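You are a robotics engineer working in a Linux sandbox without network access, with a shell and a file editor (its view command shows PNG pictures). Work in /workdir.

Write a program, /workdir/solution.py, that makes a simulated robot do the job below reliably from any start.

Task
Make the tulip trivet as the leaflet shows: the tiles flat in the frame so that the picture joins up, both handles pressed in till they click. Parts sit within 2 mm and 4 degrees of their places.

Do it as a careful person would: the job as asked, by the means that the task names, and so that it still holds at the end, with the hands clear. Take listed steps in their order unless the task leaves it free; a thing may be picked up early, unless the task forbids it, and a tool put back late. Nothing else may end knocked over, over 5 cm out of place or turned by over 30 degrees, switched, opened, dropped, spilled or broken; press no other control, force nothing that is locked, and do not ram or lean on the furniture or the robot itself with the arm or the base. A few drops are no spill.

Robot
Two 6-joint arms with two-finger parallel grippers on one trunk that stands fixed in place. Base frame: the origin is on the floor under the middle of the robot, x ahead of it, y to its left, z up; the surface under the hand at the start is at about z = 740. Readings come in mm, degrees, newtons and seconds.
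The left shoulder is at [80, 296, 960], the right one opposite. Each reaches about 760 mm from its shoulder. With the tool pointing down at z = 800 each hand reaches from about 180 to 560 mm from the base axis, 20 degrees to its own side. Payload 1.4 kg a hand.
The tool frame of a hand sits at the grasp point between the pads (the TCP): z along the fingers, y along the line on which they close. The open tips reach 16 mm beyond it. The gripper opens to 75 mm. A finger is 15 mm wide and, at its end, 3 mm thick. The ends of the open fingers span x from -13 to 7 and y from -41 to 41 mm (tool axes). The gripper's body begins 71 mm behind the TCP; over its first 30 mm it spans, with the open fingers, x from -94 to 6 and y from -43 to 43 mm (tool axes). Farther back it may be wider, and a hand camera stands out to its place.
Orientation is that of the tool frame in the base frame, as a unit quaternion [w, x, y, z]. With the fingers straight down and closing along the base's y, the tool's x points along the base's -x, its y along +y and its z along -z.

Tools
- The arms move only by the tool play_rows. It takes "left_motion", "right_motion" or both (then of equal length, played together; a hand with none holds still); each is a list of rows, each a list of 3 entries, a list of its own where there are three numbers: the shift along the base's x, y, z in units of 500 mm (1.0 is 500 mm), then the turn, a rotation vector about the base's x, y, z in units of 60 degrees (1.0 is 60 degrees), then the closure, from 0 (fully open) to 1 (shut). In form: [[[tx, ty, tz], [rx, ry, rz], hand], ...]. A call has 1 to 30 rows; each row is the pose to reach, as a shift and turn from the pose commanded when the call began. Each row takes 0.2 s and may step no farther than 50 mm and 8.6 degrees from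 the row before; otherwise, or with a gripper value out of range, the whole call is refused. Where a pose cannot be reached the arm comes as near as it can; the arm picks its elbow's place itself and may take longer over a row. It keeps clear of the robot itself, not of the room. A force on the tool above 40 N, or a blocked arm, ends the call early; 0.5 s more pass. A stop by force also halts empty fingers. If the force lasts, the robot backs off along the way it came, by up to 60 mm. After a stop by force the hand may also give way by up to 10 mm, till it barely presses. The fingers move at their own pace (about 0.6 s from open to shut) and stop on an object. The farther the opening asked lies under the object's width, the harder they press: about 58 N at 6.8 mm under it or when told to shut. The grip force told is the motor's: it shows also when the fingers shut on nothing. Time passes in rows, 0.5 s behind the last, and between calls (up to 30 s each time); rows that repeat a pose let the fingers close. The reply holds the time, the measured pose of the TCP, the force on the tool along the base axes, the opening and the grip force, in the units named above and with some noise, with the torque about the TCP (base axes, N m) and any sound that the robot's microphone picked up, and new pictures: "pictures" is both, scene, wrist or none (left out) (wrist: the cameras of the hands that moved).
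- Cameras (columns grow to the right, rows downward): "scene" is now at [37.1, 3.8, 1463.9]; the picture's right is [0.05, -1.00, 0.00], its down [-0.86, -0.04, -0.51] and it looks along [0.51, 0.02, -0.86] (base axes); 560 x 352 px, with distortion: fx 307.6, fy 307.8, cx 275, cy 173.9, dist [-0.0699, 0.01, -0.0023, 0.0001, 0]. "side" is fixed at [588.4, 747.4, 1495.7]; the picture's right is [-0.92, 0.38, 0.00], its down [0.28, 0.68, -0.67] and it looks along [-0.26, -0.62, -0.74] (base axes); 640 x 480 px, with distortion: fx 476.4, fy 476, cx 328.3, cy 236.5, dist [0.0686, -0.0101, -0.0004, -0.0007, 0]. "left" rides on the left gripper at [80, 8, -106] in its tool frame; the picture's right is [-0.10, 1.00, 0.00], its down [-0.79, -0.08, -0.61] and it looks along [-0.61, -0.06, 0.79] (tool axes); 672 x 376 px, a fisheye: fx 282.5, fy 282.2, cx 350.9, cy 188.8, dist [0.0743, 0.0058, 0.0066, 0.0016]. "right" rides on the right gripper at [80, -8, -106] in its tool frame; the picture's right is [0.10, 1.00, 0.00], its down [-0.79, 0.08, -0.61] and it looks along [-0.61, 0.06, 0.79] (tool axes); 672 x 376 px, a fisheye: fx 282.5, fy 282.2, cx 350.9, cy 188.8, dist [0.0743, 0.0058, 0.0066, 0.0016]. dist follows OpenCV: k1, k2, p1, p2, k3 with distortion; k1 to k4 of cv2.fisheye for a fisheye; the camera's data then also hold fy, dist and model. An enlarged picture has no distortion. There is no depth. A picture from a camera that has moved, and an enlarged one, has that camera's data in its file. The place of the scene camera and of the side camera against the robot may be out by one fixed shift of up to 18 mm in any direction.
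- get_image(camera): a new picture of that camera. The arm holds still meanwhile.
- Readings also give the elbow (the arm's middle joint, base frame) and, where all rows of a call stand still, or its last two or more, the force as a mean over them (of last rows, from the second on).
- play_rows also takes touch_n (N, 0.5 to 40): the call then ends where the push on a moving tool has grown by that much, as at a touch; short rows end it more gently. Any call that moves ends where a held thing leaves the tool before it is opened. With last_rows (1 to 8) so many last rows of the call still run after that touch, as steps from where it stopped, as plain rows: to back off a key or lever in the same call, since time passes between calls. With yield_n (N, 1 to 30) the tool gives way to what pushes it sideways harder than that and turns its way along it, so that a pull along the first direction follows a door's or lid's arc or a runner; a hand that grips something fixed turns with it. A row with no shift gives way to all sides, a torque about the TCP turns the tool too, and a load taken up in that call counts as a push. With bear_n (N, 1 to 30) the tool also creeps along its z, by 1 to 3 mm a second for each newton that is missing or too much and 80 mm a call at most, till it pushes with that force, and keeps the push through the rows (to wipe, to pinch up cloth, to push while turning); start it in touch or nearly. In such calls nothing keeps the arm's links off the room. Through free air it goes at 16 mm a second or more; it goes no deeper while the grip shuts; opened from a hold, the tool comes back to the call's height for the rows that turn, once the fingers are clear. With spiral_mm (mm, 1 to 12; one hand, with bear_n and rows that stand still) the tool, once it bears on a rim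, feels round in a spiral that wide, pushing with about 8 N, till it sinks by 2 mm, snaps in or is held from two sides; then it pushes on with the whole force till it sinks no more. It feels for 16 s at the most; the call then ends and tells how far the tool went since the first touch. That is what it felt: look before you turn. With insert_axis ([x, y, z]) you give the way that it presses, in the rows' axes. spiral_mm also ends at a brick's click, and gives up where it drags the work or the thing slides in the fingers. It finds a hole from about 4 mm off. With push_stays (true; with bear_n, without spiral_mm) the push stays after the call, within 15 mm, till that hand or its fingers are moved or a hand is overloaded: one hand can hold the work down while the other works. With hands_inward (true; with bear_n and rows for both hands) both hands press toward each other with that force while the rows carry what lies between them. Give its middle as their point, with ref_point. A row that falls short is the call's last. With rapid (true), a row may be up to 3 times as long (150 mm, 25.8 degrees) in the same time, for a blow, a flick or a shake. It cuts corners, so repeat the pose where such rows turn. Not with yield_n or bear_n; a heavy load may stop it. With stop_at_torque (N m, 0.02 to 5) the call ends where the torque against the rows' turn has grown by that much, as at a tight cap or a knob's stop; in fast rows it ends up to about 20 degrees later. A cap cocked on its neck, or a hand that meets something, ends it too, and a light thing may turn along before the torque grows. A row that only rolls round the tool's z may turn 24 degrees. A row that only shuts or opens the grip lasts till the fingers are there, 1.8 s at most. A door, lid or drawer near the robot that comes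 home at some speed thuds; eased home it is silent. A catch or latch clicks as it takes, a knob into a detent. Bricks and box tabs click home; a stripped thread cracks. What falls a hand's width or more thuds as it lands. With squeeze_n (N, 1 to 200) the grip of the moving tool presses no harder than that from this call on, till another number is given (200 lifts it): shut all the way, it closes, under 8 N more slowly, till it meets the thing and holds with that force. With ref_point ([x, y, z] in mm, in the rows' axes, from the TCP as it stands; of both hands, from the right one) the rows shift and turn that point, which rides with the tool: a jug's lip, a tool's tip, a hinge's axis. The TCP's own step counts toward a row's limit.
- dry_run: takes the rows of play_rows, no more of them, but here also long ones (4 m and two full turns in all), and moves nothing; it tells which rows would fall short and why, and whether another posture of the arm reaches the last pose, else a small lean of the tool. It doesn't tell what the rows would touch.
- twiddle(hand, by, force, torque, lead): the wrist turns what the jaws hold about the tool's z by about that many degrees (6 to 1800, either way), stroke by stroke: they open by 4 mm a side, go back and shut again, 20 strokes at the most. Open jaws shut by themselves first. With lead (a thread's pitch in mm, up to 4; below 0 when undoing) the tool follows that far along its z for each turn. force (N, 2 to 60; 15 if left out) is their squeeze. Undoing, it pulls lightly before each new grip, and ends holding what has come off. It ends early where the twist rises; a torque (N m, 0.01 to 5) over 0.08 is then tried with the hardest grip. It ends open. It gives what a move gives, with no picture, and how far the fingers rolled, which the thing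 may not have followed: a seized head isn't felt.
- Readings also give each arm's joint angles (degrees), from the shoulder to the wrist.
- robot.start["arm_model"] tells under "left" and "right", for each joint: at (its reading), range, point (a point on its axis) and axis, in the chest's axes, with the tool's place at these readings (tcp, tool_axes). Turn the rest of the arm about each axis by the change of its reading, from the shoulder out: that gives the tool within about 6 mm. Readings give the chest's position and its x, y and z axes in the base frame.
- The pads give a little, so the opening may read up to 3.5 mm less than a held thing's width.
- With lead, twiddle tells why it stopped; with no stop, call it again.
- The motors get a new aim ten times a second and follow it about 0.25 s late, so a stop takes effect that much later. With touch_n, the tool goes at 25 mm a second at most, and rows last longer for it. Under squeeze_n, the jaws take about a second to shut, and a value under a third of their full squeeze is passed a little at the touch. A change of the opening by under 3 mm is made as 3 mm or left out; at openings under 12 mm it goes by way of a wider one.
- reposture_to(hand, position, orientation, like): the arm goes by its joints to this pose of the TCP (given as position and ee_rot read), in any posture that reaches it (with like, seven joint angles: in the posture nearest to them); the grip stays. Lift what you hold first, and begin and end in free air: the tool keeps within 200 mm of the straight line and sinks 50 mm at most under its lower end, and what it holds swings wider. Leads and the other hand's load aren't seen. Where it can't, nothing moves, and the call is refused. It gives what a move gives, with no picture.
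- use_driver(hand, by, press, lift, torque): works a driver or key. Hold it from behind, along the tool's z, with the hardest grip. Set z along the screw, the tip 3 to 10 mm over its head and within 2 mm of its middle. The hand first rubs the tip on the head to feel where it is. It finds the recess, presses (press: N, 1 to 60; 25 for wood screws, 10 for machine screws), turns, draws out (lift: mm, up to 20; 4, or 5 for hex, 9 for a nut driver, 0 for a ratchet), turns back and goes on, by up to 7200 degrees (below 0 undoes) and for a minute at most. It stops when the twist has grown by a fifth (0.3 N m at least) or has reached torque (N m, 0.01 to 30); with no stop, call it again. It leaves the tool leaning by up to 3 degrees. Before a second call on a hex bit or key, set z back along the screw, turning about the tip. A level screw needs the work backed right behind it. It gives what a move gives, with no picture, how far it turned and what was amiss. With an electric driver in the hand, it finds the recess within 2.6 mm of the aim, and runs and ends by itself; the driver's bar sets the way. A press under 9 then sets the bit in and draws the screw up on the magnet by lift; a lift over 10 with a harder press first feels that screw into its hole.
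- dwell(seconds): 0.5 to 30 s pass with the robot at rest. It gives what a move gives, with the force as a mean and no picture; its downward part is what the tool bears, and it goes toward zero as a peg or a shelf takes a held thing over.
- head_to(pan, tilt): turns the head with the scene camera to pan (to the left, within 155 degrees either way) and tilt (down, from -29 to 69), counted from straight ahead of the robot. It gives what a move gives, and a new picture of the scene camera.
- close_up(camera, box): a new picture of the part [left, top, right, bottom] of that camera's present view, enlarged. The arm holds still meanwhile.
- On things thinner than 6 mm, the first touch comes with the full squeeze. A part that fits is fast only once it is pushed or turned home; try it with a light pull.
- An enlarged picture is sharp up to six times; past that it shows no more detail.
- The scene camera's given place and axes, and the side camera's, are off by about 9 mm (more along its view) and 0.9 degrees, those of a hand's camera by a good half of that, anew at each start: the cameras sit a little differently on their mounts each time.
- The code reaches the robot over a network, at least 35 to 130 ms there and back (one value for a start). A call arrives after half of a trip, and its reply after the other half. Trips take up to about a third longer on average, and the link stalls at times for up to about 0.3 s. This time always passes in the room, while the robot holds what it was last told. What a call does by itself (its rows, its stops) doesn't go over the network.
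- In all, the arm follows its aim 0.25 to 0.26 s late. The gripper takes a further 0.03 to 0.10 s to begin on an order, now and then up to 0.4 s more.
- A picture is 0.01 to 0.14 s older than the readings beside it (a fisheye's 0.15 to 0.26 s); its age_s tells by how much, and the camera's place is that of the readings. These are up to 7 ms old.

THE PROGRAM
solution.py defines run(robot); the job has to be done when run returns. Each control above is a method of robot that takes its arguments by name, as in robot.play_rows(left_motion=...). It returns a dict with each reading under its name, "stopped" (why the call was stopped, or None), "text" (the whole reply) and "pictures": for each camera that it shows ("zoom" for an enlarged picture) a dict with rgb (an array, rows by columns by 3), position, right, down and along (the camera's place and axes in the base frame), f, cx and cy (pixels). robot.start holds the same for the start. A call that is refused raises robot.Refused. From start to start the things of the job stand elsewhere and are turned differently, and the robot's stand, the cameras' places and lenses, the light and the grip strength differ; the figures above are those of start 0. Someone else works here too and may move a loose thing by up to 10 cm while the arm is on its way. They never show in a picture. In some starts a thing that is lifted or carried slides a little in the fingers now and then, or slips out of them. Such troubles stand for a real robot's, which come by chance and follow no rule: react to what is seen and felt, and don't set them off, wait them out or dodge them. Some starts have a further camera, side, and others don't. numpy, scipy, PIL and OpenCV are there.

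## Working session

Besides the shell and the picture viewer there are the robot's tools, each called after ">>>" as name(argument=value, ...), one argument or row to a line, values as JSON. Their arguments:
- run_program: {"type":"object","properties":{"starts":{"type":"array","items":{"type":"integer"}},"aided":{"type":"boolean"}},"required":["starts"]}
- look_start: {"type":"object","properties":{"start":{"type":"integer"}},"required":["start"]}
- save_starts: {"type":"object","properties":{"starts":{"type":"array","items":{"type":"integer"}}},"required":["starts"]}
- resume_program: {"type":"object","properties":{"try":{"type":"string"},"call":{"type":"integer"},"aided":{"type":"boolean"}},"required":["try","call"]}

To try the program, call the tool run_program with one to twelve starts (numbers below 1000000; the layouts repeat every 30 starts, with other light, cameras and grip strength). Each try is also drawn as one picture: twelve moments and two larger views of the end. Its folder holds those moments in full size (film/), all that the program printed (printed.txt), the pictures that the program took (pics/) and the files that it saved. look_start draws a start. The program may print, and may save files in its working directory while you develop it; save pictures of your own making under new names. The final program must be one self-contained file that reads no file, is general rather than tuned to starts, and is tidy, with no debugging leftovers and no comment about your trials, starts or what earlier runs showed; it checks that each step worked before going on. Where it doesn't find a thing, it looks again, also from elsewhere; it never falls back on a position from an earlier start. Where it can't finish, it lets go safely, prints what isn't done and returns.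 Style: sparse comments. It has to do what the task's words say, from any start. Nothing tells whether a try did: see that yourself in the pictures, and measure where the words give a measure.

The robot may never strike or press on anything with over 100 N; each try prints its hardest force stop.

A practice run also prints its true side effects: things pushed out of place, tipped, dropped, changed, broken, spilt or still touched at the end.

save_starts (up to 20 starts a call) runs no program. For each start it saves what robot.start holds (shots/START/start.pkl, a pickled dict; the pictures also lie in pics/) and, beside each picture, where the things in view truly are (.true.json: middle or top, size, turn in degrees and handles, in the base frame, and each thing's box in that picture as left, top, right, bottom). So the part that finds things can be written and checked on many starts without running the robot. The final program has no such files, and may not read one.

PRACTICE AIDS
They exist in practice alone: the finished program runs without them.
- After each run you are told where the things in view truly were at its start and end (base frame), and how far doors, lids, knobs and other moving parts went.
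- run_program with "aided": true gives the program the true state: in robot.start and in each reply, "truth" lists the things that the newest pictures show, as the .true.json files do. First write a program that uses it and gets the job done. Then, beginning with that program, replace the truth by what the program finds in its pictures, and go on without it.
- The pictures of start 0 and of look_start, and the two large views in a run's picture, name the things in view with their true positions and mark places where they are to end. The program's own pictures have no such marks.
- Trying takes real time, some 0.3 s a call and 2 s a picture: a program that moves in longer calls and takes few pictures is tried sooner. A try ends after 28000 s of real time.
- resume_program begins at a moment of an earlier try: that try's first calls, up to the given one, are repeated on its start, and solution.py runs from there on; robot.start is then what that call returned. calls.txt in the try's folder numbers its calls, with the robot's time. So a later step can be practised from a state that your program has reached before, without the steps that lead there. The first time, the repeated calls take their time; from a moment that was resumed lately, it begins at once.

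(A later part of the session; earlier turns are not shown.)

```bash
cd /workdir && wc -l src/*.py && cat mk.sh && cat src/base.py src/motion.py
```

```text
   138 src/base.py
    35 src/dbg.py
    27 src/e1.py
     2 src/e10.py
    14 src/e11.py
    15 src/e12.py
    34 src/e2.py
    38 src/e3.py
    17 src/e4.py
    30 src/e5.py
    16 src/e6.py
    31 src/e7.py
    22 src/e8.py
    18 src/e9.py
   100 src/edges.py
    33 src/explore_lib.py
    79 src/gripper.py
   191 src/handle.py
   453 src/job.py
   140 src/kit.py
   212 src/motion.py
    83 src/motion_old.py
    80 src/picture.py
   265 src/plan.py
   256 src/rig.py
   105 src/site.py
   168 src/tile.py
    75 src/view.py
    37 src/x_lib.py
  2714 total
#!/bin/bash
# mk.sh [extra parts]: development build; mk.sh final: the tidy one
cd /workdir; P="base picture view edges kit tile gripper handle motion site plan rig job"
if [ "$1" = final ]; then for f in $P; do cat src/$f.py; done | grep -v '#DBG' > solution.py
else for f in $P "$@" dbg; do cat src/$f.py; done > solution.py; fi
python3 -m py_compile solution.py
import base64
import functools
import itertools
from collections import namedtuple

import numpy as np
import cv2
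from scipy.spatial.transform import Rotation
from scipy.spatial import cKDTree

HANDS = ('left', 'right')
UP = np.array([0.0, 0.0, 1.0])
DOWN = np.diag([-1.0, 1.0, -1.0])


class Setback(Exception):
    """A step did not go as planned; the job looks round again and goes on from there."""


# ---------------------------------------------------------------- geometry

def unit(v):
    v = np.asarray(v, float)
    return v / np.linalg.norm(v, axis=-1, keepdims=True)


def rot(vec):
    """Rotation matrix of a rotation vector in degrees."""
    return cv2.Rodrigues(np.radians(np.asarray(vec, float)))[0]


def rotvec(R):
    return np.degrees(Rotation.from_matrix(R[:3, :3]).as_rotvec())


def rx(a):
    return rot([a, 0, 0])


def ry(a):
    return rot([0, a, 0])


def rz(a):
    return rot([0, 0, a])


def pose(R=None, p=(0, 0, 0)):
    T = np.eye(4)
    if R is not None:
        T[:3, :3] = R
    T[:3, 3] = p
    return T


def inv(T):
    return pose(T[:3, :3].T, -T[:3, :3].T @ T[:3, 3])


def apply(T, pts):
    return np.asarray(pts, float) @ T[:3, :3].T + T[:3, 3]


def shifted(T, d):
    return pose(T[:3, :3], T[:3, 3] + np.asarray(d, float))


def backed(T, distance):
    return shifted(T, -distance * T[:3, 2])


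def nudged(T, x):
    """T shifted by x[:3] and turned by x[3:] about its own origin, in outer axes."""
    return pose(rot(x[3:6]) @ T[:3, :3], T[:3, 3] + x[:3])


def gap(A, B):
    """Shift and turn that lead from pose A to pose B."""
    return B[:3, 3] - A[:3, 3], rotvec(B[:3, :3] @ A[:3, :3].T)


def wrap(a):
    return (a + 180.0) % 360.0 - 180.0


def yaw_of(T):
    return np.degrees(np.arctan2(T[1, 0] - T[0, 1], T[0, 0] + T[1, 1]))


def tilt_of(T):
    return np.degrees(np.arccos(np.clip(T[2, 2], -1, 1)))


# ---------------------------------------------------------------- kinematics

UPPER_ARM, FOREARM, FOREARM_BEND = 264.0, np.hypot(245.0, 60.0), np.degrees(np.arctan2(60.0, 245.0))
WRIST_LINK, WRIST_POINT = 74.0, np.array([-44.0, 0.0, -166.3])
JOINT_LOW = np.array([-90.0, -60.0, 25.0, -78.0, -82.0, -117.0])
JOINT_HIGH = np.array([90.0, 110.0, 142.0, 86.0, 82.0, 117.0])


def shoulder(hand):
    return np.array([60.0, 300.0 if hand == 'left' else -300.0, 960.0])


def arm_joints(hand, T):
    """Swing, shoulder, elbow, wrist pitch, wrist yaw and roll for a tool pose; None beyond reach."""
    w = apply(T, WRIST_POINT) - shoulder(hand)
    swing = np.degrees(np.arctan2(w[1], w[0]))
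    R = rz(-swing) @ T[:3, :3]
    side = np.degrees(np.arcsin(np.clip(R[1, 2], -1, 1)))
    lean = np.arctan2(R[0, 2], -R[2, 2])
    r = np.hypot(w[0], w[1]) - 20.0 - WRIST_LINK * np.sin(lean)
    z = w[2] + WRIST_LINK * np.cos(lean)
    d = np.hypot(r, z)
    if not abs(UPPER_ARM - FOREARM) + 1 < d < UPPER_ARM + FOREARM + 15:
        return None
    d = min(d, UPPER_ARM + FOREARM - 0.01)
    inner = np.degrees(np.arccos((UPPER_ARM ** 2 + FOREARM ** 2 - d * d) / (2 * UPPER_ARM * FOREARM)))
    q2 = np.degrees(np.arctan2(r, z) - np.arccos((UPPER_ARM ** 2 + d * d - FOREARM ** 2) / (2 * UPPER_ARM * d)))
    q3 = 180.0 + FOREARM_BEND - inner
    q4 = 180.0 - np.degrees(lean) - q2 - q3
    M = (ry(-np.degrees(lean)) @ rx(side)).T @ R @ DOWN.T
    return np.array([swing, q2, q3, q4, side, np.degrees(np.arctan2(M[1, 0], M[0, 0]))])


def arm_pose(hand, q):
    lean = 180.0 - q[1] - q[2] - q[3]
    a, b, c = np.radians([q[1], q[1] + q[2] - FOREARM_BEND, lean])
    r = 20.0 + UPPER_ARM * np.sin(a) + FOREARM * np.sin(b) + WRIST_LINK * np.sin(c)
    z = UPPER_ARM * np.cos(a) + FOREARM * np.cos(b) - WRIST_LINK * np.cos(c)
    R = rz(q[0]) @ ry(-lean) @ rx(q[4]) @ rz(q[5]) @ DOWN
    return pose(R, shoulder(hand) + rz(q[0]) @ [r, 0.0, z] - R @ WRIST_POINT)


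def read_pose(reply, hand):
    w, x, y, z = reply[hand + '_ee_rot']
    return pose(Rotation.from_quat([x, y, z, w]).as_matrix(), reply[hand + '_position'])


# ---------------------------------------------------------------- one arm

# Every exact move ends with this turn of the joints, about 7 mm straight down, so that friction always acts one way.
APPROACH = np.array([0.8, 0.7, 0.5, -1.2, -1.5, 0.8])
# What is unknown of an arm: six joint offsets, a shift of its base, four joints' sag, and a local shift and turn.
ERROR_START = np.concatenate([np.zeros(9), [1.0, 0.4, 1.1, -0.5], np.zeros(6)])
ERROR_SIZE = np.array([1.2, 0.8, 1.0, 4.0, 2.5, 3.0, 20, 20, 15, 0.6, 0.5, 0.7, 0.6, 0.9, 0.9, 0.9, 0.3, 0.3, 0.3])
JOINT_STIFFNESS = np.array([80.0, 80.0, 80.0, 10.0, 10.0, 10.0])

# The front and top of the slab that the arms stand on, and balls (tool axes, radius) that must stay off it.
SLAB = np.array([162.0, 851.0])
HAND_BALLS = np.array([[82, 10, -119, 30], [82, -10, -119, 30], [-77, 30, -64, 38], [-77, -30, -64, 38], [-10, 28, -46, 43], [-10, -28, -46, 43]])


def off_slab(T):
    d = apply(T, HAND_BALLS[:, :3])[:, ::2] - SLAB
    return (np.linalg.norm(np.maximum(d, 0), axis=1) + np.minimum(d.max(1), 0) - HAND_BALLS[:, 3]).min()


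def slack(q):
    """How far each joint's command must lead it before it moves, in degrees."""
    reach = UPPER_ARM * np.sin(np.radians(q[1])) + 300.0
    return np.array([0.42, 0.1 + 0.0029 * reach, 0.9, 0.75, 0.7, 0.65])


def eased(length):
    """Shares of a way that is so many full rows long, with a soft start and a slow end."""
    n = 2
    while True:
        k = np.arange(n)
        steps = np.minimum(np.minimum(0.35 * (k + 1), 0.08 * 2.0 ** np.minimum(k[::-1], 9)), 1.0)
        if steps.sum() >= length:
            return np.cumsum(steps) / steps.sum()
        n += 1


def rows_between(A, B):
    shift, turn = gap(A, B)
    return max(np.linalg.norm(shift) / 36, np.linalg.norm(turn) / 6.5)


def line(A, B, pace=1.0):
    return [nudged(A, s * np.concatenate(gap(A, B))) for s in eased(rows_between(A, B) / pace)]


def paced(start, poses):
    """The poses, with more put in wherever a step is too long for one row."""
    out = []
    for T in poses:
        n = int(rows_between(start, T) / 1.28) + 1
        out += [nudged(start, np.concatenate(gap(start, T)) * k / n) for k in range(1, n + 1)]
        start = T
    return out


class Arm:
    """One arm: its readings, its command, and a model of where its tool truly is."""

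    def __init__(self, hand, reply):
        self.hand, self.base = hand, pose(None, [-500, 0, -BOARD_HEIGHT])
        self.closure, self.load, self.hold = 0.0, None, None
        self.parked = self.calibrated = self.adrift = False
        self.mishaps = []
        self.bias = np.array([0.0, -0.1, -0.2, 0.0, 0.0, 0.0])
        self.forget()
        self.note(reply)
        self.command, self.seen_at = self.read, self.q
        self.mount = inv(self.read) @ View(reply['pictures'][hand]).given

    def forget(self):
        self.errors, self.doubt = ERROR_START.copy(), np.diag(ERROR_SIZE ** 2)

    def note(self, reply):
        self.read = read_pose(reply, self.hand)
        q = arm_joints(self.hand, self.read)
        self.q = self.q if q is None else q
        self.opening = reply[self.hand + '_finger_gap']
        self.force = np.array(reply[self.hand + '_ft_force'], float)

    @property
    def pose(self):
        return self.true_pose(self.q, self.errors)

    def likeness(self, q):
        return np.exp(-np.sum(((q - self.seen_at) / [25, 25, 25, 25, 25, 45]) ** 2))

    @staticmethod
    def bend(q, errors):
        sag = np.sin(np.radians([q[1], q[1] + q[2] - FOREARM_BEND, 180 - q[1] - q[2] - q[3], q[4]])) - [0.55, 0.9, 0.3, 0]
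        return errors[:6] + np.concatenate([[0], errors[9:13] * sag, [0]])

    def true_pose(self, q, errors):
        T = self.base @ shifted(arm_pose(self.hand, q + self.bend(q, errors)), errors[6:9])
        return nudged(T, self.likeness(q) * errors[13:])

    def rough_aim(self, T):
        q = arm_joints(self.hand, shifted(inv(self.base) @ T, -self.errors[6:9]))
        return None if q is None else q - self.bend(q - self.errors[:6], self.errors)

    def aim(self, T):
        """The joint readings at which the tool truly has this pose."""
        q = self.rough_aim(T)
        return None if q is None else self.rough_aim(nudged(T, -self.likeness(q) * self.errors[13:]))

    def strain(self, T, spare=4.0):
        """Zero for an easy pose; more towards the joints' limits and the slab, or where a step went wrong; infinite beyond the limits."""
        q = self.rough_aim(T)
        q = self.aim(T) if q is not None and JOINT_LOW[2] < q[2] < 45 else q
        if q is None:
            return np.inf
        true = q + self.errors[:6]
        room = np.minimum(np.minimum(q, true) - JOINT_LOW, JOINT_HIGH - np.maximum(q, true))
        if T[0, 3] - self.base[0, 3] < 400:
            room = np.append(room, off_slab(arm_pose(self.hand, q)) / 2.2)
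        if room.min() < spare:
            return np.inf
        return 2 * np.sum(np.maximum(1 - room / 22, 0) ** 2) + 0.6 * sum(np.exp(-np.sum((q - m) ** 2) / 400) for m in self.mishaps) ** 2

    def slopes(self, errors):
        T = self.true_pose(self.q, errors)
        return np.stack([np.concatenate(gap(T, self.true_pose(self.q, errors + d))) / 0.1 for d in 0.1 * np.eye(len(errors))], 1)

    def learn(self, T, stiffness):
        """Kalman update from a sight of the tool's true pose."""
        keep = np.concatenate([np.ones(13), np.full(6, min(self.likeness(self.q), 0.9))])
        before = self.errors * keep
        sure = np.linalg.inv(self.doubt * np.outer(keep, keep) + np.diag((1 - keep ** 2) * ERROR_SIZE ** 2))
        W = np.linalg.inv(3 * np.linalg.inv(stiffness) + np.diag([0.15 ** 2] * 3 + [0.05 ** 2] * 3))
        self.seen_at, x = self.q, before
        for _ in range(3):
            J = self.slopes(x)
            self.doubt = np.linalg.inv(sure + J.T @ W @ J)
            x = x + self.doubt @ (J.T @ W @ np.concatenate(gap(self.true_pose(self.q, x), T)) + sure @ (before - x))
        self.errors = x

    def before(self, goal):
        """Where the approach to a pose begins."""
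        q = self.aim(goal)
        if q is None:
            raise Setback('a pose is out of reach')
        return self.true_pose(q - APPROACH, self.errors)

    def arc(self, A, B, tuck):
        """Poses by share of the way: round the shoulder, drawn in by tuck; by the joints where tuck is None."""
        qa, qb = self.aim(A), self.aim(B)
        if qa is None or qb is None:
            return None
        if tuck is None:
            return lambda s: pose((T := self.true_pose(qa + s * (qb - qa), self.errors))[:3, :3],
                                  [T[0, 3], T[1, 3], max(T[2, 3], A[2, 3] + s * (B[2, 3] - A[2, 3]))])
        pivot = complex(*apply(self.base, shoulder(self.hand))[:2])
        a, b = complex(*A[:2, 3]) - pivot, complex(*B[:2, 3]) - pivot
        spin = qb[0] + qb[5] - qa[0] - qa[5]
        twist = spin + wrap(yaw_of(B @ inv(A)) - spin)
        rest = rotvec(rz(-twist) @ B[:3, :3] @ A[:3, :3].T)

        def at(s):
            r = abs(a) + s * (abs(b) - abs(a)) - tuck * np.sin(np.pi * s)
            p = pivot + r * np.exp(1j * (np.angle(a) + s * np.angle(b / a)))
            return pose(rz(s * twist) @ rot(s * rest) @ A[:3, :3], [p.real, p.imag, A[2, 3] + s * (B[2, 3] - A[2, 3])])
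        return at

    def commands(self, way, goal=None):
        """Poses to command so that the joints, each led by its friction, follow a way and then approach a goal."""
        way = [q for q in map(self.aim, way) if q is not None]
        held_at = arm_joints(self.hand, self.command)
        lead = np.zeros(6) if held_at is None else held_at - self.q
        mark, heading, aims = self.q, np.zeros(6), []
        for k, q in enumerate(way):
            ahead = way[min(k + 1, len(way) - 1)]
            moving = np.abs(ahead - mark) > 0.03
            heading, mark = np.where(moving, np.sign(ahead - mark), heading), np.where(moving, ahead, mark)
            want = np.where(heading != 0, heading * slack(q) + self.bias, lead)
            if k == 0:
                aims.append(self.q + lead + 0.6 * (want - lead))
            lead = want
            aims.append(q + lead)
        if goal is not None:
            q = self.aim(goal)
            want = np.sign(APPROACH) * slack(q) + self.bias
            aims += [aims[-1]] + [q - APPROACH + lead + s * (want - lead) for s in (0.5, 0.9)]
            aims += [q - (1 - s) * APPROACH + want for s in (0.17, 0.34, 0.51, 0.68, 0.85, 1.0)]
        return [arm_pose(self.hand, q) for q in aims + aims[-1:]]

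    def arrived(self, goal):
        """Learns from what an approach fell short by; a large miss means that the command was not as thought."""
        miss = self.aim(goal) - self.q
        if np.abs(miss).max() < 1.8 and not self.adrift:
            self.bias = np.clip(self.bias + 0.4 * miss, -1.2, 1.2)
        else:
            self.command = arm_pose(self.hand, self.q + np.sign(APPROACH) * slack(self.q) + self.bias)
        self.adrift = False

    def bearing(self, command, force):
        """The command, changed so that the soft joints push the load or the fingertips straight down with this force."""
        q, point = arm_joints(self.hand, command), self.hold[:3, 3] if self.load else PAD
        sink = np.array([apply(command, point)[2] - apply(arm_pose(self.hand, q + d), point)[2] for d in 0.1 * np.eye(6)])
        return arm_pose(self.hand, q + np.degrees(force * sink / np.radians(0.1) / 1000 / JOINT_STIFFNESS))

    def links(self, T):
        """Points along the arm from the elbow to the gripper's body."""
        q = self.rough_aim(T)
        a, b = np.radians([q[1], q[1] + q[2] - FOREARM_BEND])
        elbow = np.array([20.0, 0, 0]) + UPPER_ARM * np.array([np.sin(a), 0, np.cos(a)])
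        joints = shoulder(self.hand) + [elbow, elbow + FOREARM * np.array([np.sin(b), 0, np.cos(b)])] @ rz(-q[0])
        joints = np.concatenate([apply(self.base, joints), apply(T, [WRIST_POINT, [-44, 0, -100]])])
        return np.linspace(joints[:-1], joints[1:], 8).reshape(-1, 3)

    def rows(self, poses):
        return [[list(d / 500), list(w / 60), self.closure] for d, w in (gap(self.command, T) for T in poses)]
```

```bash
cd /workdir && cat src/rig.py
```

```text
# ---------------------------------------------------------------- the robot: moving and looking

def locate_kit(view, pivot, shift, turn, K=np.eye(4)):
    """Fits the kit in a hand camera's view that may be out by so many mm and degrees; (pose, share, stiffness)."""
    wide = (30, 20, 12, 8, 5, 3, 2, 1.5)

    def better(best, start, reaches):
        return max(best, fit_kit([view], start, reaches, (K, stiffness_of(shift, turn)), pivot), key=lambda fit: fit[1])

    best = better((K, -1.0, None), K, wide[5:])
    if shift < 1:
        return better(best, K, wide[4:])
    best = better(best, K, wide[3:] if shift < 8 else wide)
    for d in [np.zeros(3)] + list(ring(8) * (3 * shift if shift < 8 else 38)):
        if best[1] < 0.6:
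            best = better(best, shifted(K, d), wide[1:])
    rough = best[0]
    for d in ring(6) * 3.0:
        if best[1] < 0.88:
            best = better(best, shifted(rough, d), wide[5:])
    return best


def tile_marks(view, names):
    """Where a view shows seated tiles: (their seats' middle, the shift from there), or None."""
    marks = []
    for name in names:
        T = seat_of(name)
        if np.linalg.norm(T[:3, 3] - view.T[:3, 3]) < 230 and view.sees(view.project(TILE_SKIN[::40], T)).mean() > 0.55:
            M, alike = fit_tile(view, name, T, sure=(5.0, 1.5))
            if alike > 0.8:
                marks.append([T[:3, 3], M[:3, 3] - T[:3, 3]])
    return np.mean(marks, 0) if marks else None


def hide_part(view, name, T):
    if name in TILES:
        hide(view, apply(T, box_corners((-TILE_HALF, -TILE_HALF, -TILE_THICK), (TILE_HALF, TILE_HALF, 0))))
    elif name in HANDLES:
        for corners in [box_corners((-36, -4, -14), (36, 4, 4))] + [box_corners(c - [7, 7, 10], c + [7, 7, 16]) for c in COLLARS]:
            hide(view, apply(T, corners))


def near(A, B, across, upward):
    shift, turn = gap(A, B)
    return np.abs(shift[:2]).max() + 0.3 * abs(turn[2]) < across and abs(shift[2]) < upward


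def fills(name, opening):
    """Whether fingers that are shut this far can have that part between them."""
    return 49 < opening < 57 if name in TILES else 2.5 < opening < 11


class Rig:
    """Both arms, the cameras, and where each part was last seen."""

    def __init__(self, robot):
        self.robot = robot
        self.arms = [Arm(hand, robot.start) for hand in HANDS]
        self.parts, self.done = {}, set()
        self.reply, self.heard = robot.start, ''

    def other(self, arm):
        return self.arms[1 - self.arms.index(arm)]

    def play(self, ways, **options):
        """Plays {arm: commanded poses}; a stop or a lost load is a setback."""
        while any(ways.values()):
            ways = {arm: paced(arm.command, poses or [arm.command]) for arm, poses in ways.items()}
            count = max(map(len, ways.values()))
            size = -(-count // -(-count // 30))
            now = {arm: (poses + poses[-1:] * count)[:size] for arm, poses in ways.items()}
            ways = {arm: poses[size:] for arm, poses in ways.items()}
            self.reply = self.robot.play_rows(pictures='none', **{arm.hand + '_motion': arm.rows(now[arm]) for arm in now}, **options)
            self.heard += str(self.reply.get('heard', ''))
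            for arm in self.arms:
                arm.note(self.reply)
            for arm, poses in now.items():
                arm.command = arm.read if self.reply['stopped'] else poses[-1]
                if arm.hand + ' hand out of reach' in self.reply['text']:
                    arm.adrift = True
                    arm.command = arm.read if np.linalg.norm(gap(arm.read, arm.command)[0]) > 25 else arm.command
            for arm in self.arms:
                if arm.load:
                    self.parts[arm.load] = arm.pose @ arm.hold
                    if not fills(arm.load, arm.opening):
                        name, arm.load = arm.load, None
                        raise Setback('the %s slipped out' % name)
            if self.reply['stopped']:
                raise Setback(self.reply['stopped'])

    def follow(self, arm, way, goal=None, push=0.0):
        arm.parked = False
        self.play({arm: [arm.bearing(T, push) if push else T for T in arm.commands(way, goal)]})
        if goal is not None:
            log('  go', arm.hand, gap(goal, arm.pose), arm.bias)  #DBG
            arm.arrived(goal)

    def reach(self, arm, goal, within=None, tries=1):
        """A short straight move that ends exactly; it is repeated till the hold's middle is so near, across and upward."""
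        middle = arm.hold if arm.load else pose(None, PAD)
        for k in range(tries):
            self.follow(arm, line(arm.pose, arm.before(goal), 0.5), goal)
            if within is None or near(goal @ middle, arm.pose @ middle, *np.multiply(within, 1 + k / tries)):
                break

    def glide(self, arm, goal, pace=0.4):
        self.follow(arm, line(arm.pose, goal, pace))

    def route(self, arm, end, margin=12.0):
        """A way to a pose that passes over everything, and no higher than it has to."""
        heights, = relief(self.parts, arm.load, 10)
        skin = gripper_skin(max(arm.opening, 75 * (1 - arm.closure)))
        if arm.load:
            skin = np.concatenate([skin, apply(arm.hold, skin_of(arm.load)[::7])])
        start, shares, best = arm.pose, np.linspace(0, 1, 31), (np.inf, None)
        for tuck, cost in ((0, 0), (40, 8), (80, 16), (130, 24), (None, 60)):
            at = arm.arc(start, end, tuck)
            if at is None or cost > best[0]:
                break
            lacks = [(margin - clearance(heights, T, skin), T[2, 3]) for T in map(at, shares)]
            level = max([z + lack for lack, z in lacks if lack > 0], default=TABLE)
            A, B = (shifted(T, max(level - T[2, 3], 0) * UP) for T in (start, end))
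            cost += max(A[2, 3] - start[2, 3], B[2, 3] - end[2, 3])
            at = arm.arc(A, B, tuck)
            if at and cost < best[0] and (tuck is None or all(arm.strain(at(s), -1.0) < np.inf for s in shares[2:-2])):
                best = (cost, (A, B, at))
        if best[1] is None:
            arm.mishaps += [q for q in [arm.aim(end)] * 2 if q is not None]
            raise Setback('no way leads there')
        A, B, at = best[1]
        marks = [at(s) for s in shares]
        way = [at(s) for s in eased(30 * max(map(rows_between, marks, marks[1:])))]
        return (line(start, A, 0.5) if A[2, 3] > start[2, 3] else []) + way + (line(B, end, 0.5) if B[2, 3] > end[2, 3] else [])

    def travel(self, arm, goal):
        self.follow(arm, self.route(arm, arm.before(goal)), goal)
        if np.linalg.norm(gap(goal, arm.pose)[0]) > 5:
            self.reach(arm, goal)

    def park(self, *arms):
        ways = {}
        for arm in arms:
            if not arm.parked:
                side = 1 if arm.hand == 'left' else -1
                end = arm.true_pose(arm_joints(arm.hand, pose(rz(40 * side) @ DOWN, [215, 490 * side, 1000])), arm.errors)
                ways[arm] = arm.commands(self.route(arm, end, 30.0))
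        if ways:
            self.play(ways)
        for arm in arms:
            arm.parked = True

    def grip(self, arm, opening, **options):
        arm.closure = 1 - opening / 75
        self.play({arm: [arm.command] * 2}, **options)

    def lift(self, arm, height):
        self.glide(arm, shifted(arm.pose, height * (UP if arm.load else way_out(arm.pose))))

    def hand_view(self, arm, box=None):
        if box is None:
            picture = self.robot.get_image(camera=arm.hand)['pictures'][arm.hand]
        else:
            picture = self.robot.close_up(camera=arm.hand, box=[int(v) for v in box])['pictures']['zoom']
        view = View(picture, arm.pose @ arm.mount)
        hide_own_gripper(view, arm.pose, arm.opening)
        other = self.other(arm)
        if not other.parked:
            hide_gripper(view, other.pose, other.opening)
            hide(view, apply(other.pose, box_corners((-100, -55, -230), (20, 55, -60))))
        return view

    def look(self, arm, shift=4.0, turn=2.0, view=None):
        """A picture from the hand; where it shows the kit, that corrects the arm's model."""
        view = view or self.hand_view(arm)
        bare = view.mask
        for name in self.parts:
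            if name not in TILES or name not in self.done:
                hide_part(view, name, self.parts[name])
        marks = tile_marks(view, [name for name in TILES if name in self.done]) if shift < 8 else None
        for name in self.done:
            hide_part(view, name, self.parts[name])
        if marks is None:
            K, view.share, stiffness = locate_kit(view, arm.pose[:3, 3], shift, turn)
        else:
            K, view.share, stiffness = locate_kit(view, marks[0], 0.4, turn, pose(None, marks[1]))
            lever = np.eye(6)
            lever[:3, 3:] = np.cross(np.radians(np.eye(3)), marks[0] - arm.pose[:3, 3]).T
            stiffness = lever.T @ stiffness @ lever
        log('  kit', arm.hand, view.share, gap(arm.pose, inv(K) @ arm.pose), np.sqrt(np.diag(np.linalg.pinv(stiffness))))  #DBG
        keep('kit', view, K=K, share=view.share, arm=arm, parts=self.parts)  #DBG
        if view.share > 0.55:
            arm.learn(inv(K) @ arm.pose, stiffness)
        view.T, view.mask = arm.pose @ arm.mount, bare
        return view

    def head_views(self, pan, tilt):
        """A whole view and three enlarged ones, placed by the kit; and the robot's base in the kit's axes."""
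        whole = View(self.robot.head_to(pan=pan, tilt=tilt)['pictures']['scene'])
        K = search_kit(whole)
        K, share, _ = fit_kit([whole], K, (8, 4, 2))
        if share < 0.5:
            return [], None
        views = [whole]
        for y in (-310, 0, 310):
            uv = whole.project(box_corners((-230 if y == 0 else -190, y - 205, 0), (160, y + 205, 0)), K)
            box = np.clip([*uv.min(0), *uv.max(0)], 0, [whole.w, whole.h] * 2).astype(int)
            if min(box[2:] - box[:2]) > 40:
                views.append(View(self.robot.close_up(camera='scene', box=box.tolist())['pictures']['zoom'], whole.T))
        K, share, _ = fit_kit(views, K, (4, 2, 2))
        eye, sight = whole.T[:3, 3], K[:3, 3] - whole.T[:3, 3]
        for view in views:
            view.T = inv(K) @ view.T
        return views, inv(pose(rz(yaw_of(K)), eye + sight * (BOARD_HEIGHT - eye[2]) / sight[2]))

    def calibrate(self, arm):
        """Finds the hand camera's mount from the fingers, and the arm's errors from three sights of the kit."""
        if arm.calibrated:
            return
        self.park(self.other(arm))
        side = 1 if arm.hand == 'left' else -1
        pivot = apply(arm.base, shoulder(arm.hand))
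        mounts, sights, nominal = [], [], arm.mount
        for x, y, z, yaw, lean, opening in ((-85, 205, 115, -12, 5, 60), (-150, 60, 120, 15, 0, 36), (-70, 110, 105, -70, 18, 75),
                                            (-120, 130, 130, -35, 10, 50), (-110, 170, 120, -20, 10, 68), (-130, 90, 140, -45, 15, 42)):
            goal = pose(rz(side * yaw) @ ry(-lean) @ DOWN, [x, side * y, z])
            for _ in range(12):
                if arm.strain(goal, 12.0) < np.inf:
                    break
                goal = shifted(goal, 12 * unit((pivot - goal[:3, 3]) * [1, 1, 0]))
            arm.closure = 1 - opening / 75
            self.travel(arm, goal)
            view = self.hand_view(arm)
            if not mounts or max(share for _, share in mounts) < 0.6:
                middle, half = view.c + np.array([0.03, 0.11]) * view.f, 0.46 * view.f
                zoom = self.hand_view(arm, np.clip([*(middle - half), *(middle + half)], 0, [view.w, view.h] * 2))
                zoom.mask = None
                mounts.append(fit_fingers([(zoom, arm.opening)], nominal))
                log('  mount', arm.hand, mounts[-1][1], gap(nominal, mounts[-1][0]))  #DBG
                keep('fingers', zoom, mount=mounts[-1][0], nominal=nominal, arm=arm)  #DBG
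                if mounts[-1][1] >= max(share for _, share in mounts):
                    arm.mount, sights = mounts[-1][0], []
                    arm.forget()
                view.T = arm.pose @ arm.mount
                hide_own_gripper(view, arm.pose, arm.opening)
            self.look(arm, *((10.0, 4.0) if sights else (20.0, 5.0)), view)
            if view.share > 0.55:
                sights.append(view.share)
            if len(sights) == 3:
                break
        log('  errors', arm.hand, arm.errors)  #DBG
        if not sights:
            raise Setback('the %s hand does not find the kit' % arm.hand)
        arm.calibrated = True
```

```bash
cd /workdir && cat src/job.py
```

```text
# ---------------------------------------------------------------- the job

ORDER = [TILES[k] for k in (1, 0, 2, 4, 3, 5)] + list(HANDLES)
TILE_SQUEEZE, TUBE_SQUEEZE, RUB_FORCE = 25, 200, 5.0
SETBACKS = 30
SETBACKS = 12  #DBG


def holes_under(T):
    """The seat whose holes hold the pins of a handle with this pose, or None."""
    seats = (seat @ turn for seat in HANDLE_SEATS for turn in (np.eye(4), FLIP))
    return next((seat for seat in seats if near(seat, T, 6.0, 4.5) and tilt_of(T) < 12), None)


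def wiggle(T, heading, radius, turn):
    """Poses that lead out from T, once round it while twisting to and fro, and back."""
    angles = np.concatenate([[0, 0], np.linspace(0, 2 * np.pi, 17), [0, 0, 0]])
    sizes = np.concatenate([[0, 0.5], np.ones(17), [0.5, 0, 0]])
    return [nudged(T, s * np.array([radius * np.cos(heading + a), radius * np.sin(heading + a), 0, 0, 0, turn * np.sin(2 * a)]))
            for a, s in zip(angles, sizes)]


class Job(Rig):

    def __init__(self, robot):
        super().__init__(robot)
        self.eased, self.seen = dict.fromkeys(TILES, 0), set()

    def gather(self, views, found):
        """Adds the parts that are still missing and that these views show."""
        for name in self.done - set(found):
            T = self.parts[name]
            if name in HANDLES or fit_tile(best_view(views, T[:3, 3]), name, T, sure=(1.0, 1.0))[1] > 0.62:
                found[name] = T
        new = find_tiles(views, [name for name in TILES if name not in found])
        missing = [name for name in HANDLES if name not in found]
        if missing:
            new.update(zip(missing, find_handles(views, found | new, len(missing))))
        for name, T in new.items():
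            found[name] = resting(name, T, views[0].T[:3, 3], *relief(found, name, 0))

    def views_round(self):
        """Views of the table: from the head at several angles, then from the hands."""
        for pan, tilt in ((0, 58), (14, 52), (-14, 52), (0, 66)):
            views, base = self.head_views(pan, tilt)
            if views and LEAFLET not in self.parts:
                self.arms[0].base = self.arms[1].base = base
                self.parts[LEAFLET] = find_leaflet(views[0])
            if views:
                yield views
        for arm, side in zip(self.arms, (1, -1)) if LEAFLET in self.parts else ():
            self.calibrate(arm)
            for x, y, yaw in ((300, 60, -30), (450, 130, -20), (450, 380, 20), (330, 430, 40)):
                self.travel(arm, arm.base @ pose(rz(side * yaw) @ ry(-25) @ DOWN, [x, side * y, BOARD_HEIGHT + 170]))
                yield [self.look(arm)]
            self.park(arm)

    def survey(self):
        self.park(*self.arms)
        found, self.seen = {}, set()
        for views in self.views_round():
            self.gather(views, found)
            if all(name in found for name in ORDER):
                break
        self.done = {name for name in self.done if found.get(name) is self.parts[name]}
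        self.parts = found | {name: T for name, T in self.parts.items() if name == LEAFLET}
        log('survey', {n[:6]: (T[:3, 3].round().tolist(), round(tilt_of(T))) for n, T in found.items() if n not in self.done})  #DBG
        if LEAFLET not in self.parts:
            raise Setback('the kit is not in sight')

    def spot_tile(self, view, name, T, radius):
        if not shows_face(inv(T) @ view.T, 0.33):
            return T
        M, alike = fit_tile(view, name, T)
        if alike < 0.85:
            starts = [nudged(T, np.append([0, 0, 0], tip * view.T[:3, 0])) for tip in (10, -10, 25, -25)]
            starts.append(match_tile(view, [name], T, np.clip(radius, 12, 30), range(-16, 17, 8), LEVEL)[2])
            M, alike = max([(M, alike)] + [fit_tile(view, name, S) for S in starts], key=lambda fit: fit[1])
        if alike < 0.7 and radius:
            S = identify_tile(view, [name], T[:3, 3], radius)[2]
            if S is not None:
                M, alike = max((M, alike), fit_tile(view, name, S), key=lambda fit: fit[1])
        keep('tile', view, name=name, T=T, M=M, share=alike)  #DBG
        log('  spot', name, alike, gap(T, M))  #DBG
        return M if alike > 0.62 else None

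    def zoom(self, arm, view, T):
        uv = view.project(HANDLE_SKIN, T)
        box = np.clip([*uv.min(0) - 14, *uv.max(0) + 14], 0, [view.w, view.h] * 2)
        return self.hand_view(arm, box) if min(box[2:] - box[:2]) > 30 else view

    def spot_handle(self, views, name, T, radius):
        """views: {arm: view}; the first one finds the handle, and all of them, enlarged, fix its pose."""
        view = next(iter(views.values()))
        M, share, _ = fit_handle([view], T)
        if radius and not edge_on(view, T):
            M, share, _ = best_handle(view, look_alikes(view, T) + [M])
        if share < 0.65:
            steps = T[:3, :2].T * [[1], [0.6]] if edge_on(view, T) else view.T[:3, :2].T
            M, share, _ = best_handle(view, [M] + [shifted(T, d) for d in 5 * ring(6)[:, :2] @ steps])
        for reach in (20, radius):
            if share < 0.65 and 20 <= reach <= radius:
                share, M = max((share, M), identify_handle(view, middle_of(name, T), reach), key=lambda f: f[0])
        views = [self.zoom(arm, view, M) for arm, view in views.items()]
        M, share, _ = fit_handle(views[:1], M)
        if share < 0.82 and not edge_on(views[0], M):
            M, share, _ = best_handle(views[0], look_alikes(views[0], M))
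        if len(views) > 1:
            M = fit_handle(views, M, (2.5, 1.5, 1.0, 0.7))[0]
        for view in views:  #DBG
            keep('handle', view, name=name, T=T, M=M, share=share)  #DBG
        log('  spot', len(views), name, share, edge_on(views[0], M), gap(T, M))  #DBG
        twins = [middle_of(n, self.parts[n]) for n in HANDLES if n != name and n in self.parts]
        return M if share > 0.55 and all(np.linalg.norm(middle_of(name, M) - p) > 15 for p in twins) else None

    def sight(self, arm, name, radius=0, also=None):
        """Looks from one hand or both and notes where a part is; it is sought so far round where it should be."""
        views = {a: self.look(a) for a in (arm, also) if a}
        holders = [a for a in self.arms if a.load == name]
        T = holders[0].pose @ holders[0].hold if holders else self.parts[name]
        T = self.spot_tile(views[arm], name, T, radius) if name in TILES else self.spot_handle(views, name, T, radius)
        if T is None:
            raise Setback('the %s is not where it was' % name)
        self.parts[name] = T
        self.seen.add(name)
        for holder in holders:
            holder.hold = inv(holder.pose) @ T
        return T

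    def free_seats(self):
        return [S for S in HANDLE_SEATS if not any(near(S, pose(None, self.parts[n][:3, 3]), 20, 20) for n in self.done)]

    def plan(self, name, aside=False):
        if name in TILES:
            return plan_tile(name, self.parts, self.arms, aside)
        return plan_handle(name, self.parts, self.arms, self.free_seats(), aside)

    def close_in(self, name, planner):
        """Brings a hand down round a part, or onto it; gives the plan that was followed."""
        plan, moved = None, True
        for attempt in range(5):
            plan = planner() if moved else plan
            if plan is None:
                return None
            log('plan', name, plan.arm.hand, plan.cost, plan.opening, 'lean', 180 - tilt_of(self.parts[name] @ plan.grip), apply(plan.grip, PAD), plan.rest is not None)  #DBG
            arm, goal = plan.arm, self.parts[name] @ plan.grip
            above = shifted(goal, STAND_OFF * way_out(goal))
            if attempt and rows_between(arm.pose, above) < 1.7 and abs(arm.opening - plan.opening) < 10:
                break
            if attempt == 4:
                raise Setback('the %s does not hold still' % name)
            self.park(self.other(arm))
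            arm.closure = 1 - plan.opening / 75
            self.travel(arm, above)
            shift, turn = gap(self.parts[name], self.sight(arm, name, 110))
            moved = attempt == 0 or np.linalg.norm(shift) > 3 or np.linalg.norm(turn) > 4
        arm.closure = 1 - plan.opening / 75
        self.follow(arm, line(arm.pose, above, 0.5) + line(above, arm.before(goal), 0.5), goal)
        return plan

    def pick(self, name, aside=False):
        """Takes a part up; gives the plan that was followed, or None where no grip reaches it."""
        plan = self.close_in(name, lambda: self.plan(name, aside))
        if plan is None:
            return None
        arm, (upward, turned) = plan.arm, (1.1, 3) if name in TILES else (2.0, 6)
        for attempt in range(4):
            goal = self.sight(arm, name) @ plan.grip
            shift, turn = gap(goal, arm.pose)
            log('  at grip', shift, turn)  #DBG
            if np.linalg.norm(shift[:2]) < 2.0 + 0.3 * attempt and abs(shift[2]) < upward + 0.3 * attempt and np.linalg.norm(turn) < turned:
                break
            if attempt == 3 or np.linalg.norm(shift[:2]) > 10 or abs(shift[2]) > 20:
                raise Setback('the fingers do not get round the %s' % name)
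            self.reach(arm, goal, (1.5, upward), 3)
        self.take(arm, name)
        return plan

    def take(self, arm, name):
        self.grip(arm, 0, squeeze_n=TILE_SQUEEZE if name in TILES else TUBE_SQUEEZE)
        log('  gripped', arm.opening, self.reply[arm.hand + '_grip_force'])  #DBG
        if not fills(name, arm.opening):
            raise Setback('the fingers missed the %s' % name)
        arm.load, arm.hold = name, inv(arm.pose) @ self.parts[name]

    def let_go(self, arm, opening):
        arm.load = None
        self.grip(arm, opening)
        self.lift(arm, 30)

    def put_down(self, arm, rest):
        name = arm.load
        grip = inv(arm.hold)
        self.travel(arm, shifted(rest, 12 * UP) @ grip)
        try:
            self.sight(arm, name)
        except Setback:
            pass
        self.reach(arm, set_down(name, rest @ grip @ arm.hold, inv(arm.hold), 0) @ inv(arm.hold))
        rest = self.parts[name]
        self.let_go(arm, 64 if name in TILES else TUBE_OPENING)
        self.parts[name] = pose(rz(yaw_of(rest)), [*rest[:2, 3], TABLE + TILE_THICK]) if name in TILES else lying(rest)

    def seat_tile(self, arm):
        name = arm.load
        hover, maps = hover_of(name), relief(self.parts, name, 0)
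        self.travel(arm, shifted(hover, 5 * UP) @ inv(arm.hold))
        self.sight(arm, name)
        for attempt in range(6):
            goal = hover @ inv(arm.hold)
            if arm.strain(goal, 1.0) == np.inf or clearance(maps[0], goal, gripper_skin(TILE_LET_GO)) < -2.0:
                raise Setback('the %s has shifted in the fingers' % name)
            self.reach(arm, goal, (0.55, 1.6), 8)
            T = self.sight(arm, name)
            log('  at hover', gap(hover, T), arm.q)  #DBG
            if near(hover, T, 0.9 + 0.15 * attempt, 2.6):
                break
        if not near(hover, T, 4.0, 6.0):
            raise Setback('the %s does not come over its pocket' % name)
        self.let_go(arm, TILE_LET_GO)
        self.parts[name] = seat_of(name)
        self.check(arm, name)
        log('seat' if name in self.done else 'SEAT', name, arm.hand, attempt, gap(hover, T)[0], '->', gap(seat_of(name), self.parts[name]), name in self.done)  #DBG

    def check(self, arm, name):
        """Notes a tile as done if it lies flat in its pocket."""
        T, loose = self.sight(arm, name, 30), min(self.eased[name], 2)
        if near(seat_of(name), T, 2.0 + 0.3 * loose, 1.2 + 0.3 * loose) and tilt_of(T) < 1.8 + 0.5 * loose:
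            self.done.add(name)

    def rub(self, name, plan, way):
        """Draws a tile through these poses, with the fingertips bearing on its face."""
        self.follow(plan.arm, [T @ plan.grip for T in way[:1] * 4 + way], push=RUB_FORCE)
        self.parts[name] = way[-1]
        self.lift(plan.arm, 35)

    def ease_in(self, name):
        """Works a tile that has caught on a rim into its pocket."""
        seat = seat_of(name)
        self.eased[name] += 1
        plan = self.close_in(name, lambda: plan_rub(self.parts[name], seat, self.arms, relief(self.parts, name, *SPREADS))
                             if near(seat, self.parts[name], 20, 15) else None)
        if plan:
            T = self.parts[name]
            way = wiggle(seat, np.arctan2(*(seat[1::-1, 3] - T[1::-1, 3])), 3.0, 2.5)
            self.rub(name, plan, line(T, way[2], 0.06) + way[3:])
            self.check(plan.arm, name)
            log('EASE', name, gap(seat, T), '->', gap(seat, self.parts[name]), name in self.done)  #DBG

    def peek(self, name):
        peek = plan_peek(middle_of(name, self.parts[name]), self.arms, relief(self.parts, None, 10))
        if peek is None:
            raise Setback('the %s is out of reach' % name)
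        self.park(self.other(peek[0]))
        self.travel(*peek)
        self.sight(peek[0], name, 110)

    def make_room(self, name):
        """For a part that no grip reaches: draws it to where one does, or takes a neighbour away."""
        drag = plan_drag(name, self.parts, self.arms) if name in TILES else None
        log('Room for', name, self.parts[name][:3, 3], drag and drag.rest[:3, 3])  #DBG
        if drag:
            way = gap(self.parts[name], drag.rest)[0]
            plan = self.close_in(name, lambda: plan_rub(self.parts[name], shifted(self.parts[name], way), self.arms, relief(self.parts, name, *SPREADS)))
            if plan:
                self.rub(name, plan, line(self.parts[name], plan.rest, 0.2))
                return self.sight(plan.arm, name, 110)
        middle = middle_of(name, self.parts[name])
        away = {n: np.linalg.norm(middle_of(n, self.parts[n]) - middle) for n in ORDER if n != name and n in self.parts.keys() - self.done}
        for other in sorted(away, key=away.get):
            plan = away[other] < 130 and self.pick(other, aside=True)
            if plan:
                return self.put_down(plan.arm, plan.rest)
        raise Setback('no grip reaches the %s' % name)

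    def hand_over(self, giver, meeting, grip):
        name, taker = giver.load, self.other(giver)
        self.travel(giver, meeting @ inv(giver.hold))
        goal = self.sight(giver, name) @ grip
        taker.closure = 1 - TUBE_OPENING / 75
        self.follow(taker, self.route(taker, backed(goal, 70)) + line(backed(goal, 70), taker.before(backed(goal, 32)), 0.4), backed(goal, 32))
        for attempt in range(7):
            goal = self.sight(taker, name) @ grip
            shift, turn = gap(goal @ pose(None, PAD), taker.pose @ pose(None, PAD))
            shift = shift @ goal[:3, :3]
            log('  at meeting', shift, turn, grippers_apart((giver.pose, 8), (taker.pose, taker.opening)))  #DBG
            if np.abs(shift).max() < 1.6 + 0.25 * attempt and np.linalg.norm(turn) < 4:
                break
            self.glide(taker, backed(goal, 20) if shift[2] < -15 and np.abs(shift[:2]).max() > 4 else goal)
        else:
            raise Setback('the hands do not meet')
        self.take(taker, name)
        giver.load = None
        self.grip(giver, TUBE_LET_GO)
        self.glide(giver, backed(giver.pose, 50))
        self.sight(giver, name)
        self.sight(taker, name)
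        self.park(giver)
        return taker

    def seat_handle(self, arm):
        name, seats = arm.load, self.free_seats()
        if holes_under(self.parts[name]) is not None:
            return self.press(arm, holes_under(self.parts[name]))
        self.lift(arm, 22)
        self.sight(arm, name, 10)
        maps = relief(self.parts, name, *SPREADS)
        if best_seat(arm, inv(arm.hold), seats, maps)[0] == np.inf:
            cost, meeting, grip = plan_meeting(arm, inv(arm.hold), self.other(arm), bar_takes(self.other(arm), seats, maps), maps, 5.0)
            if meeting is None:
                raise Setback('the %s cannot be handed over as it is held' % name)
            arm = self.hand_over(arm, meeting, grip)
        cost, seat = best_seat(arm, inv(arm.hold), seats, maps)
        if cost == np.inf:
            raise Setback('the %s cannot be set in as it is held' % name)
        self.travel(arm, shifted(seat, 21 * UP) @ inv(arm.hold))
        self.look(arm)
        watcher = self.watch(self.other(arm), seat)
        for attempt in range(3):
            if self.insert(arm, seat, watcher):
                return self.press(arm, seat)
            self.glide(arm, shifted(seat, 18 * UP) @ inv(arm.hold), 0.2)
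        raise Setback('the pins do not find their holes')

    def watch(self, arm, seat):
        goal = plan_watch(arm, seat, self.other(arm), relief(self.parts, None, 10))
        if goal is None:
            raise Setback('the %s hand cannot look on' % arm.hand)
        arm.closure = 0.0
        self.travel(arm, goal)
        return arm

    def insert(self, arm, seat, watcher):
        """Lines the pins up over their holes, seen from both hands, and works them in; tells whether they went."""
        name, hover = arm.load, shifted(seat, 14 * UP)
        for attempt in range(6):
            T = self.sight(watcher, name, also=arm)
            log('  at hover', gap(hover, T), arm.q)  #DBG
            if attempt and all(near(hover @ pin, T @ pin, 1.2 + 0.25 * attempt, 2.5) for pin in map(pose, [None] * 2, PIN_TIPS)):
                break
            self.reach(arm, hover @ inv(arm.hold), (0.8, 2.0), 6)
        self.glide(arm, shifted(seat, 2 * UP) @ inv(arm.hold), 0.1)
        self.play({arm: line(arm.command, arm.bearing(arm.read, 8), 0.15)})
        for size in (0.0, 1.5, 2.5):
            if size:
                self.follow(arm, [T @ inv(arm.hold) for T in wiggle(shifted(seat, 3 * UP), 0.0, size, 1.6 * size)], push=9.0)
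            T = self.sight(watcher, name, also=arm)
            log('  inserted', size, gap(seat, T))  #DBG
            if holes_under(T) is not None:
                return True
        return False

    def press(self, arm, seat):
        """Pushes harder and harder till the click is heard, and lets go."""
        name, easy, self.heard = arm.load, arm.read, ''
        try:
            for force in (14, 18, 22, 26, 30, 34, 46):
                self.play({arm: line(arm.command, arm.bearing(arm.read, force), 0.2 if force < 40 else 1.0)})
                log('  press', force, gap(seat, arm.pose @ arm.hold), arm.force, self.heard)  #DBG
                if 'snap' in self.heard or 'click' in self.heard:
                    break
        finally:
            if 'snap' in self.heard or 'click' in self.heard:
                self.done.add(name)
            log('PRESS', name, arm.hand, force, arm.force, self.heard, apply(inv(arm.hold), PAD))  #DBG
            arm.load, self.parts[name] = None, seat
        self.play({arm: line(arm.command, easy, 0.4)})
        self.let_go(arm, TUBE_OPENING)
        self.park(self.other(arm))

    def place(self, name):
        if name in TILES and near(seat_of(name), self.parts[name], 15, 15) and (self.eased[name] % 3 < 2 or not self.plan(name)):
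            return self.ease_in(name)
        plan = self.pick(name)
        if plan is None and name not in self.seen:
            self.peek(name)
        elif plan is None:
            self.make_room(name)
        elif plan.rest is not None:
            self.put_down(plan.arm, plan.rest)
        elif name in TILES:
            self.eased[name] = 0
            self.seat_tile(plan.arm)
        else:
            self.seat_handle(plan.arm)

    def recover(self):
        """Draws empty hands away, and lays what is held on the table."""
        for arm in self.arms:
            if arm.load in HANDLES and holes_under(self.parts[arm.load]) is not None:
                arm.load = None
        for arm in self.arms:
            if not arm.load and not arm.parked:
                self.grip(arm, min(arm.opening + 9, 75))
                self.glide(arm, backed(arm.pose, 45))
        self.park(*(arm for arm in self.arms if not arm.load))
        for arm in self.arms:
            if arm.load:
                self.lift(arm, 15)
                name, maps = arm.load, relief(self.parts, arm.load, *SPREADS)
                R = np.eye(3) if name in TILES else self.parts[name][:3, :3]
                rests = [(0.0, T @ pose(R, -R @ middle_of(name, np.eye(4)))) for T in free_rests(arm, maps)]
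                rest = plan_rest(name, [Plan(0.0, arm, inv(arm.hold), 0, None)], rests, maps, arm.opening + 10).rest
                if rest is None:
                    self.glide(arm, shifted(arm.pose, (2 - clearance(maps[2], self.parts[name], skin_of(name))) * UP))
                    self.let_go(arm, min(arm.opening + 9, 75))
                else:
                    self.put_down(arm, rest)

    def work(self):
        """Looks round and places what is not done yet; tells whether all was done already."""
        self.survey()
        todo = [name for name in ORDER if name not in self.done]
        for arm in self.arms:
            self.calibrate(arm)
        for name in todo:
            if name not in self.parts:
                raise Setback('the %s is not in sight' % name)
            for _ in range(6):
                if name not in self.done:
                    self.place(name)
            if name not in self.done:
                raise Setback('the %s does not go in' % name)
        return not todo

    def run(self):
        troubled = False
        for _ in range(SETBACKS):
            try:
                if troubled:
                    self.recover()
                troubled = False
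                if self.work():
                    return print('The trivet is made.')
            except (Setback, self.robot.Refused, np.linalg.LinAlgError) as trouble:
                print('Setback:', trouble)
                log('setback:', trouble)  #DBG
                dump(self)  #DBG
                troubled = True
                for arm in self.arms:
                    arm.mishaps += [] if arm.parked else [arm.q]
        try:
            self.recover()
            self.park(*self.arms)
        except (Setback, self.robot.Refused) as trouble:
            print('Setback:', trouble)
        print('Not done:', ', '.join(name for name in ORDER if name not in self.done))


def run(robot):
    Job(robot).run()
```

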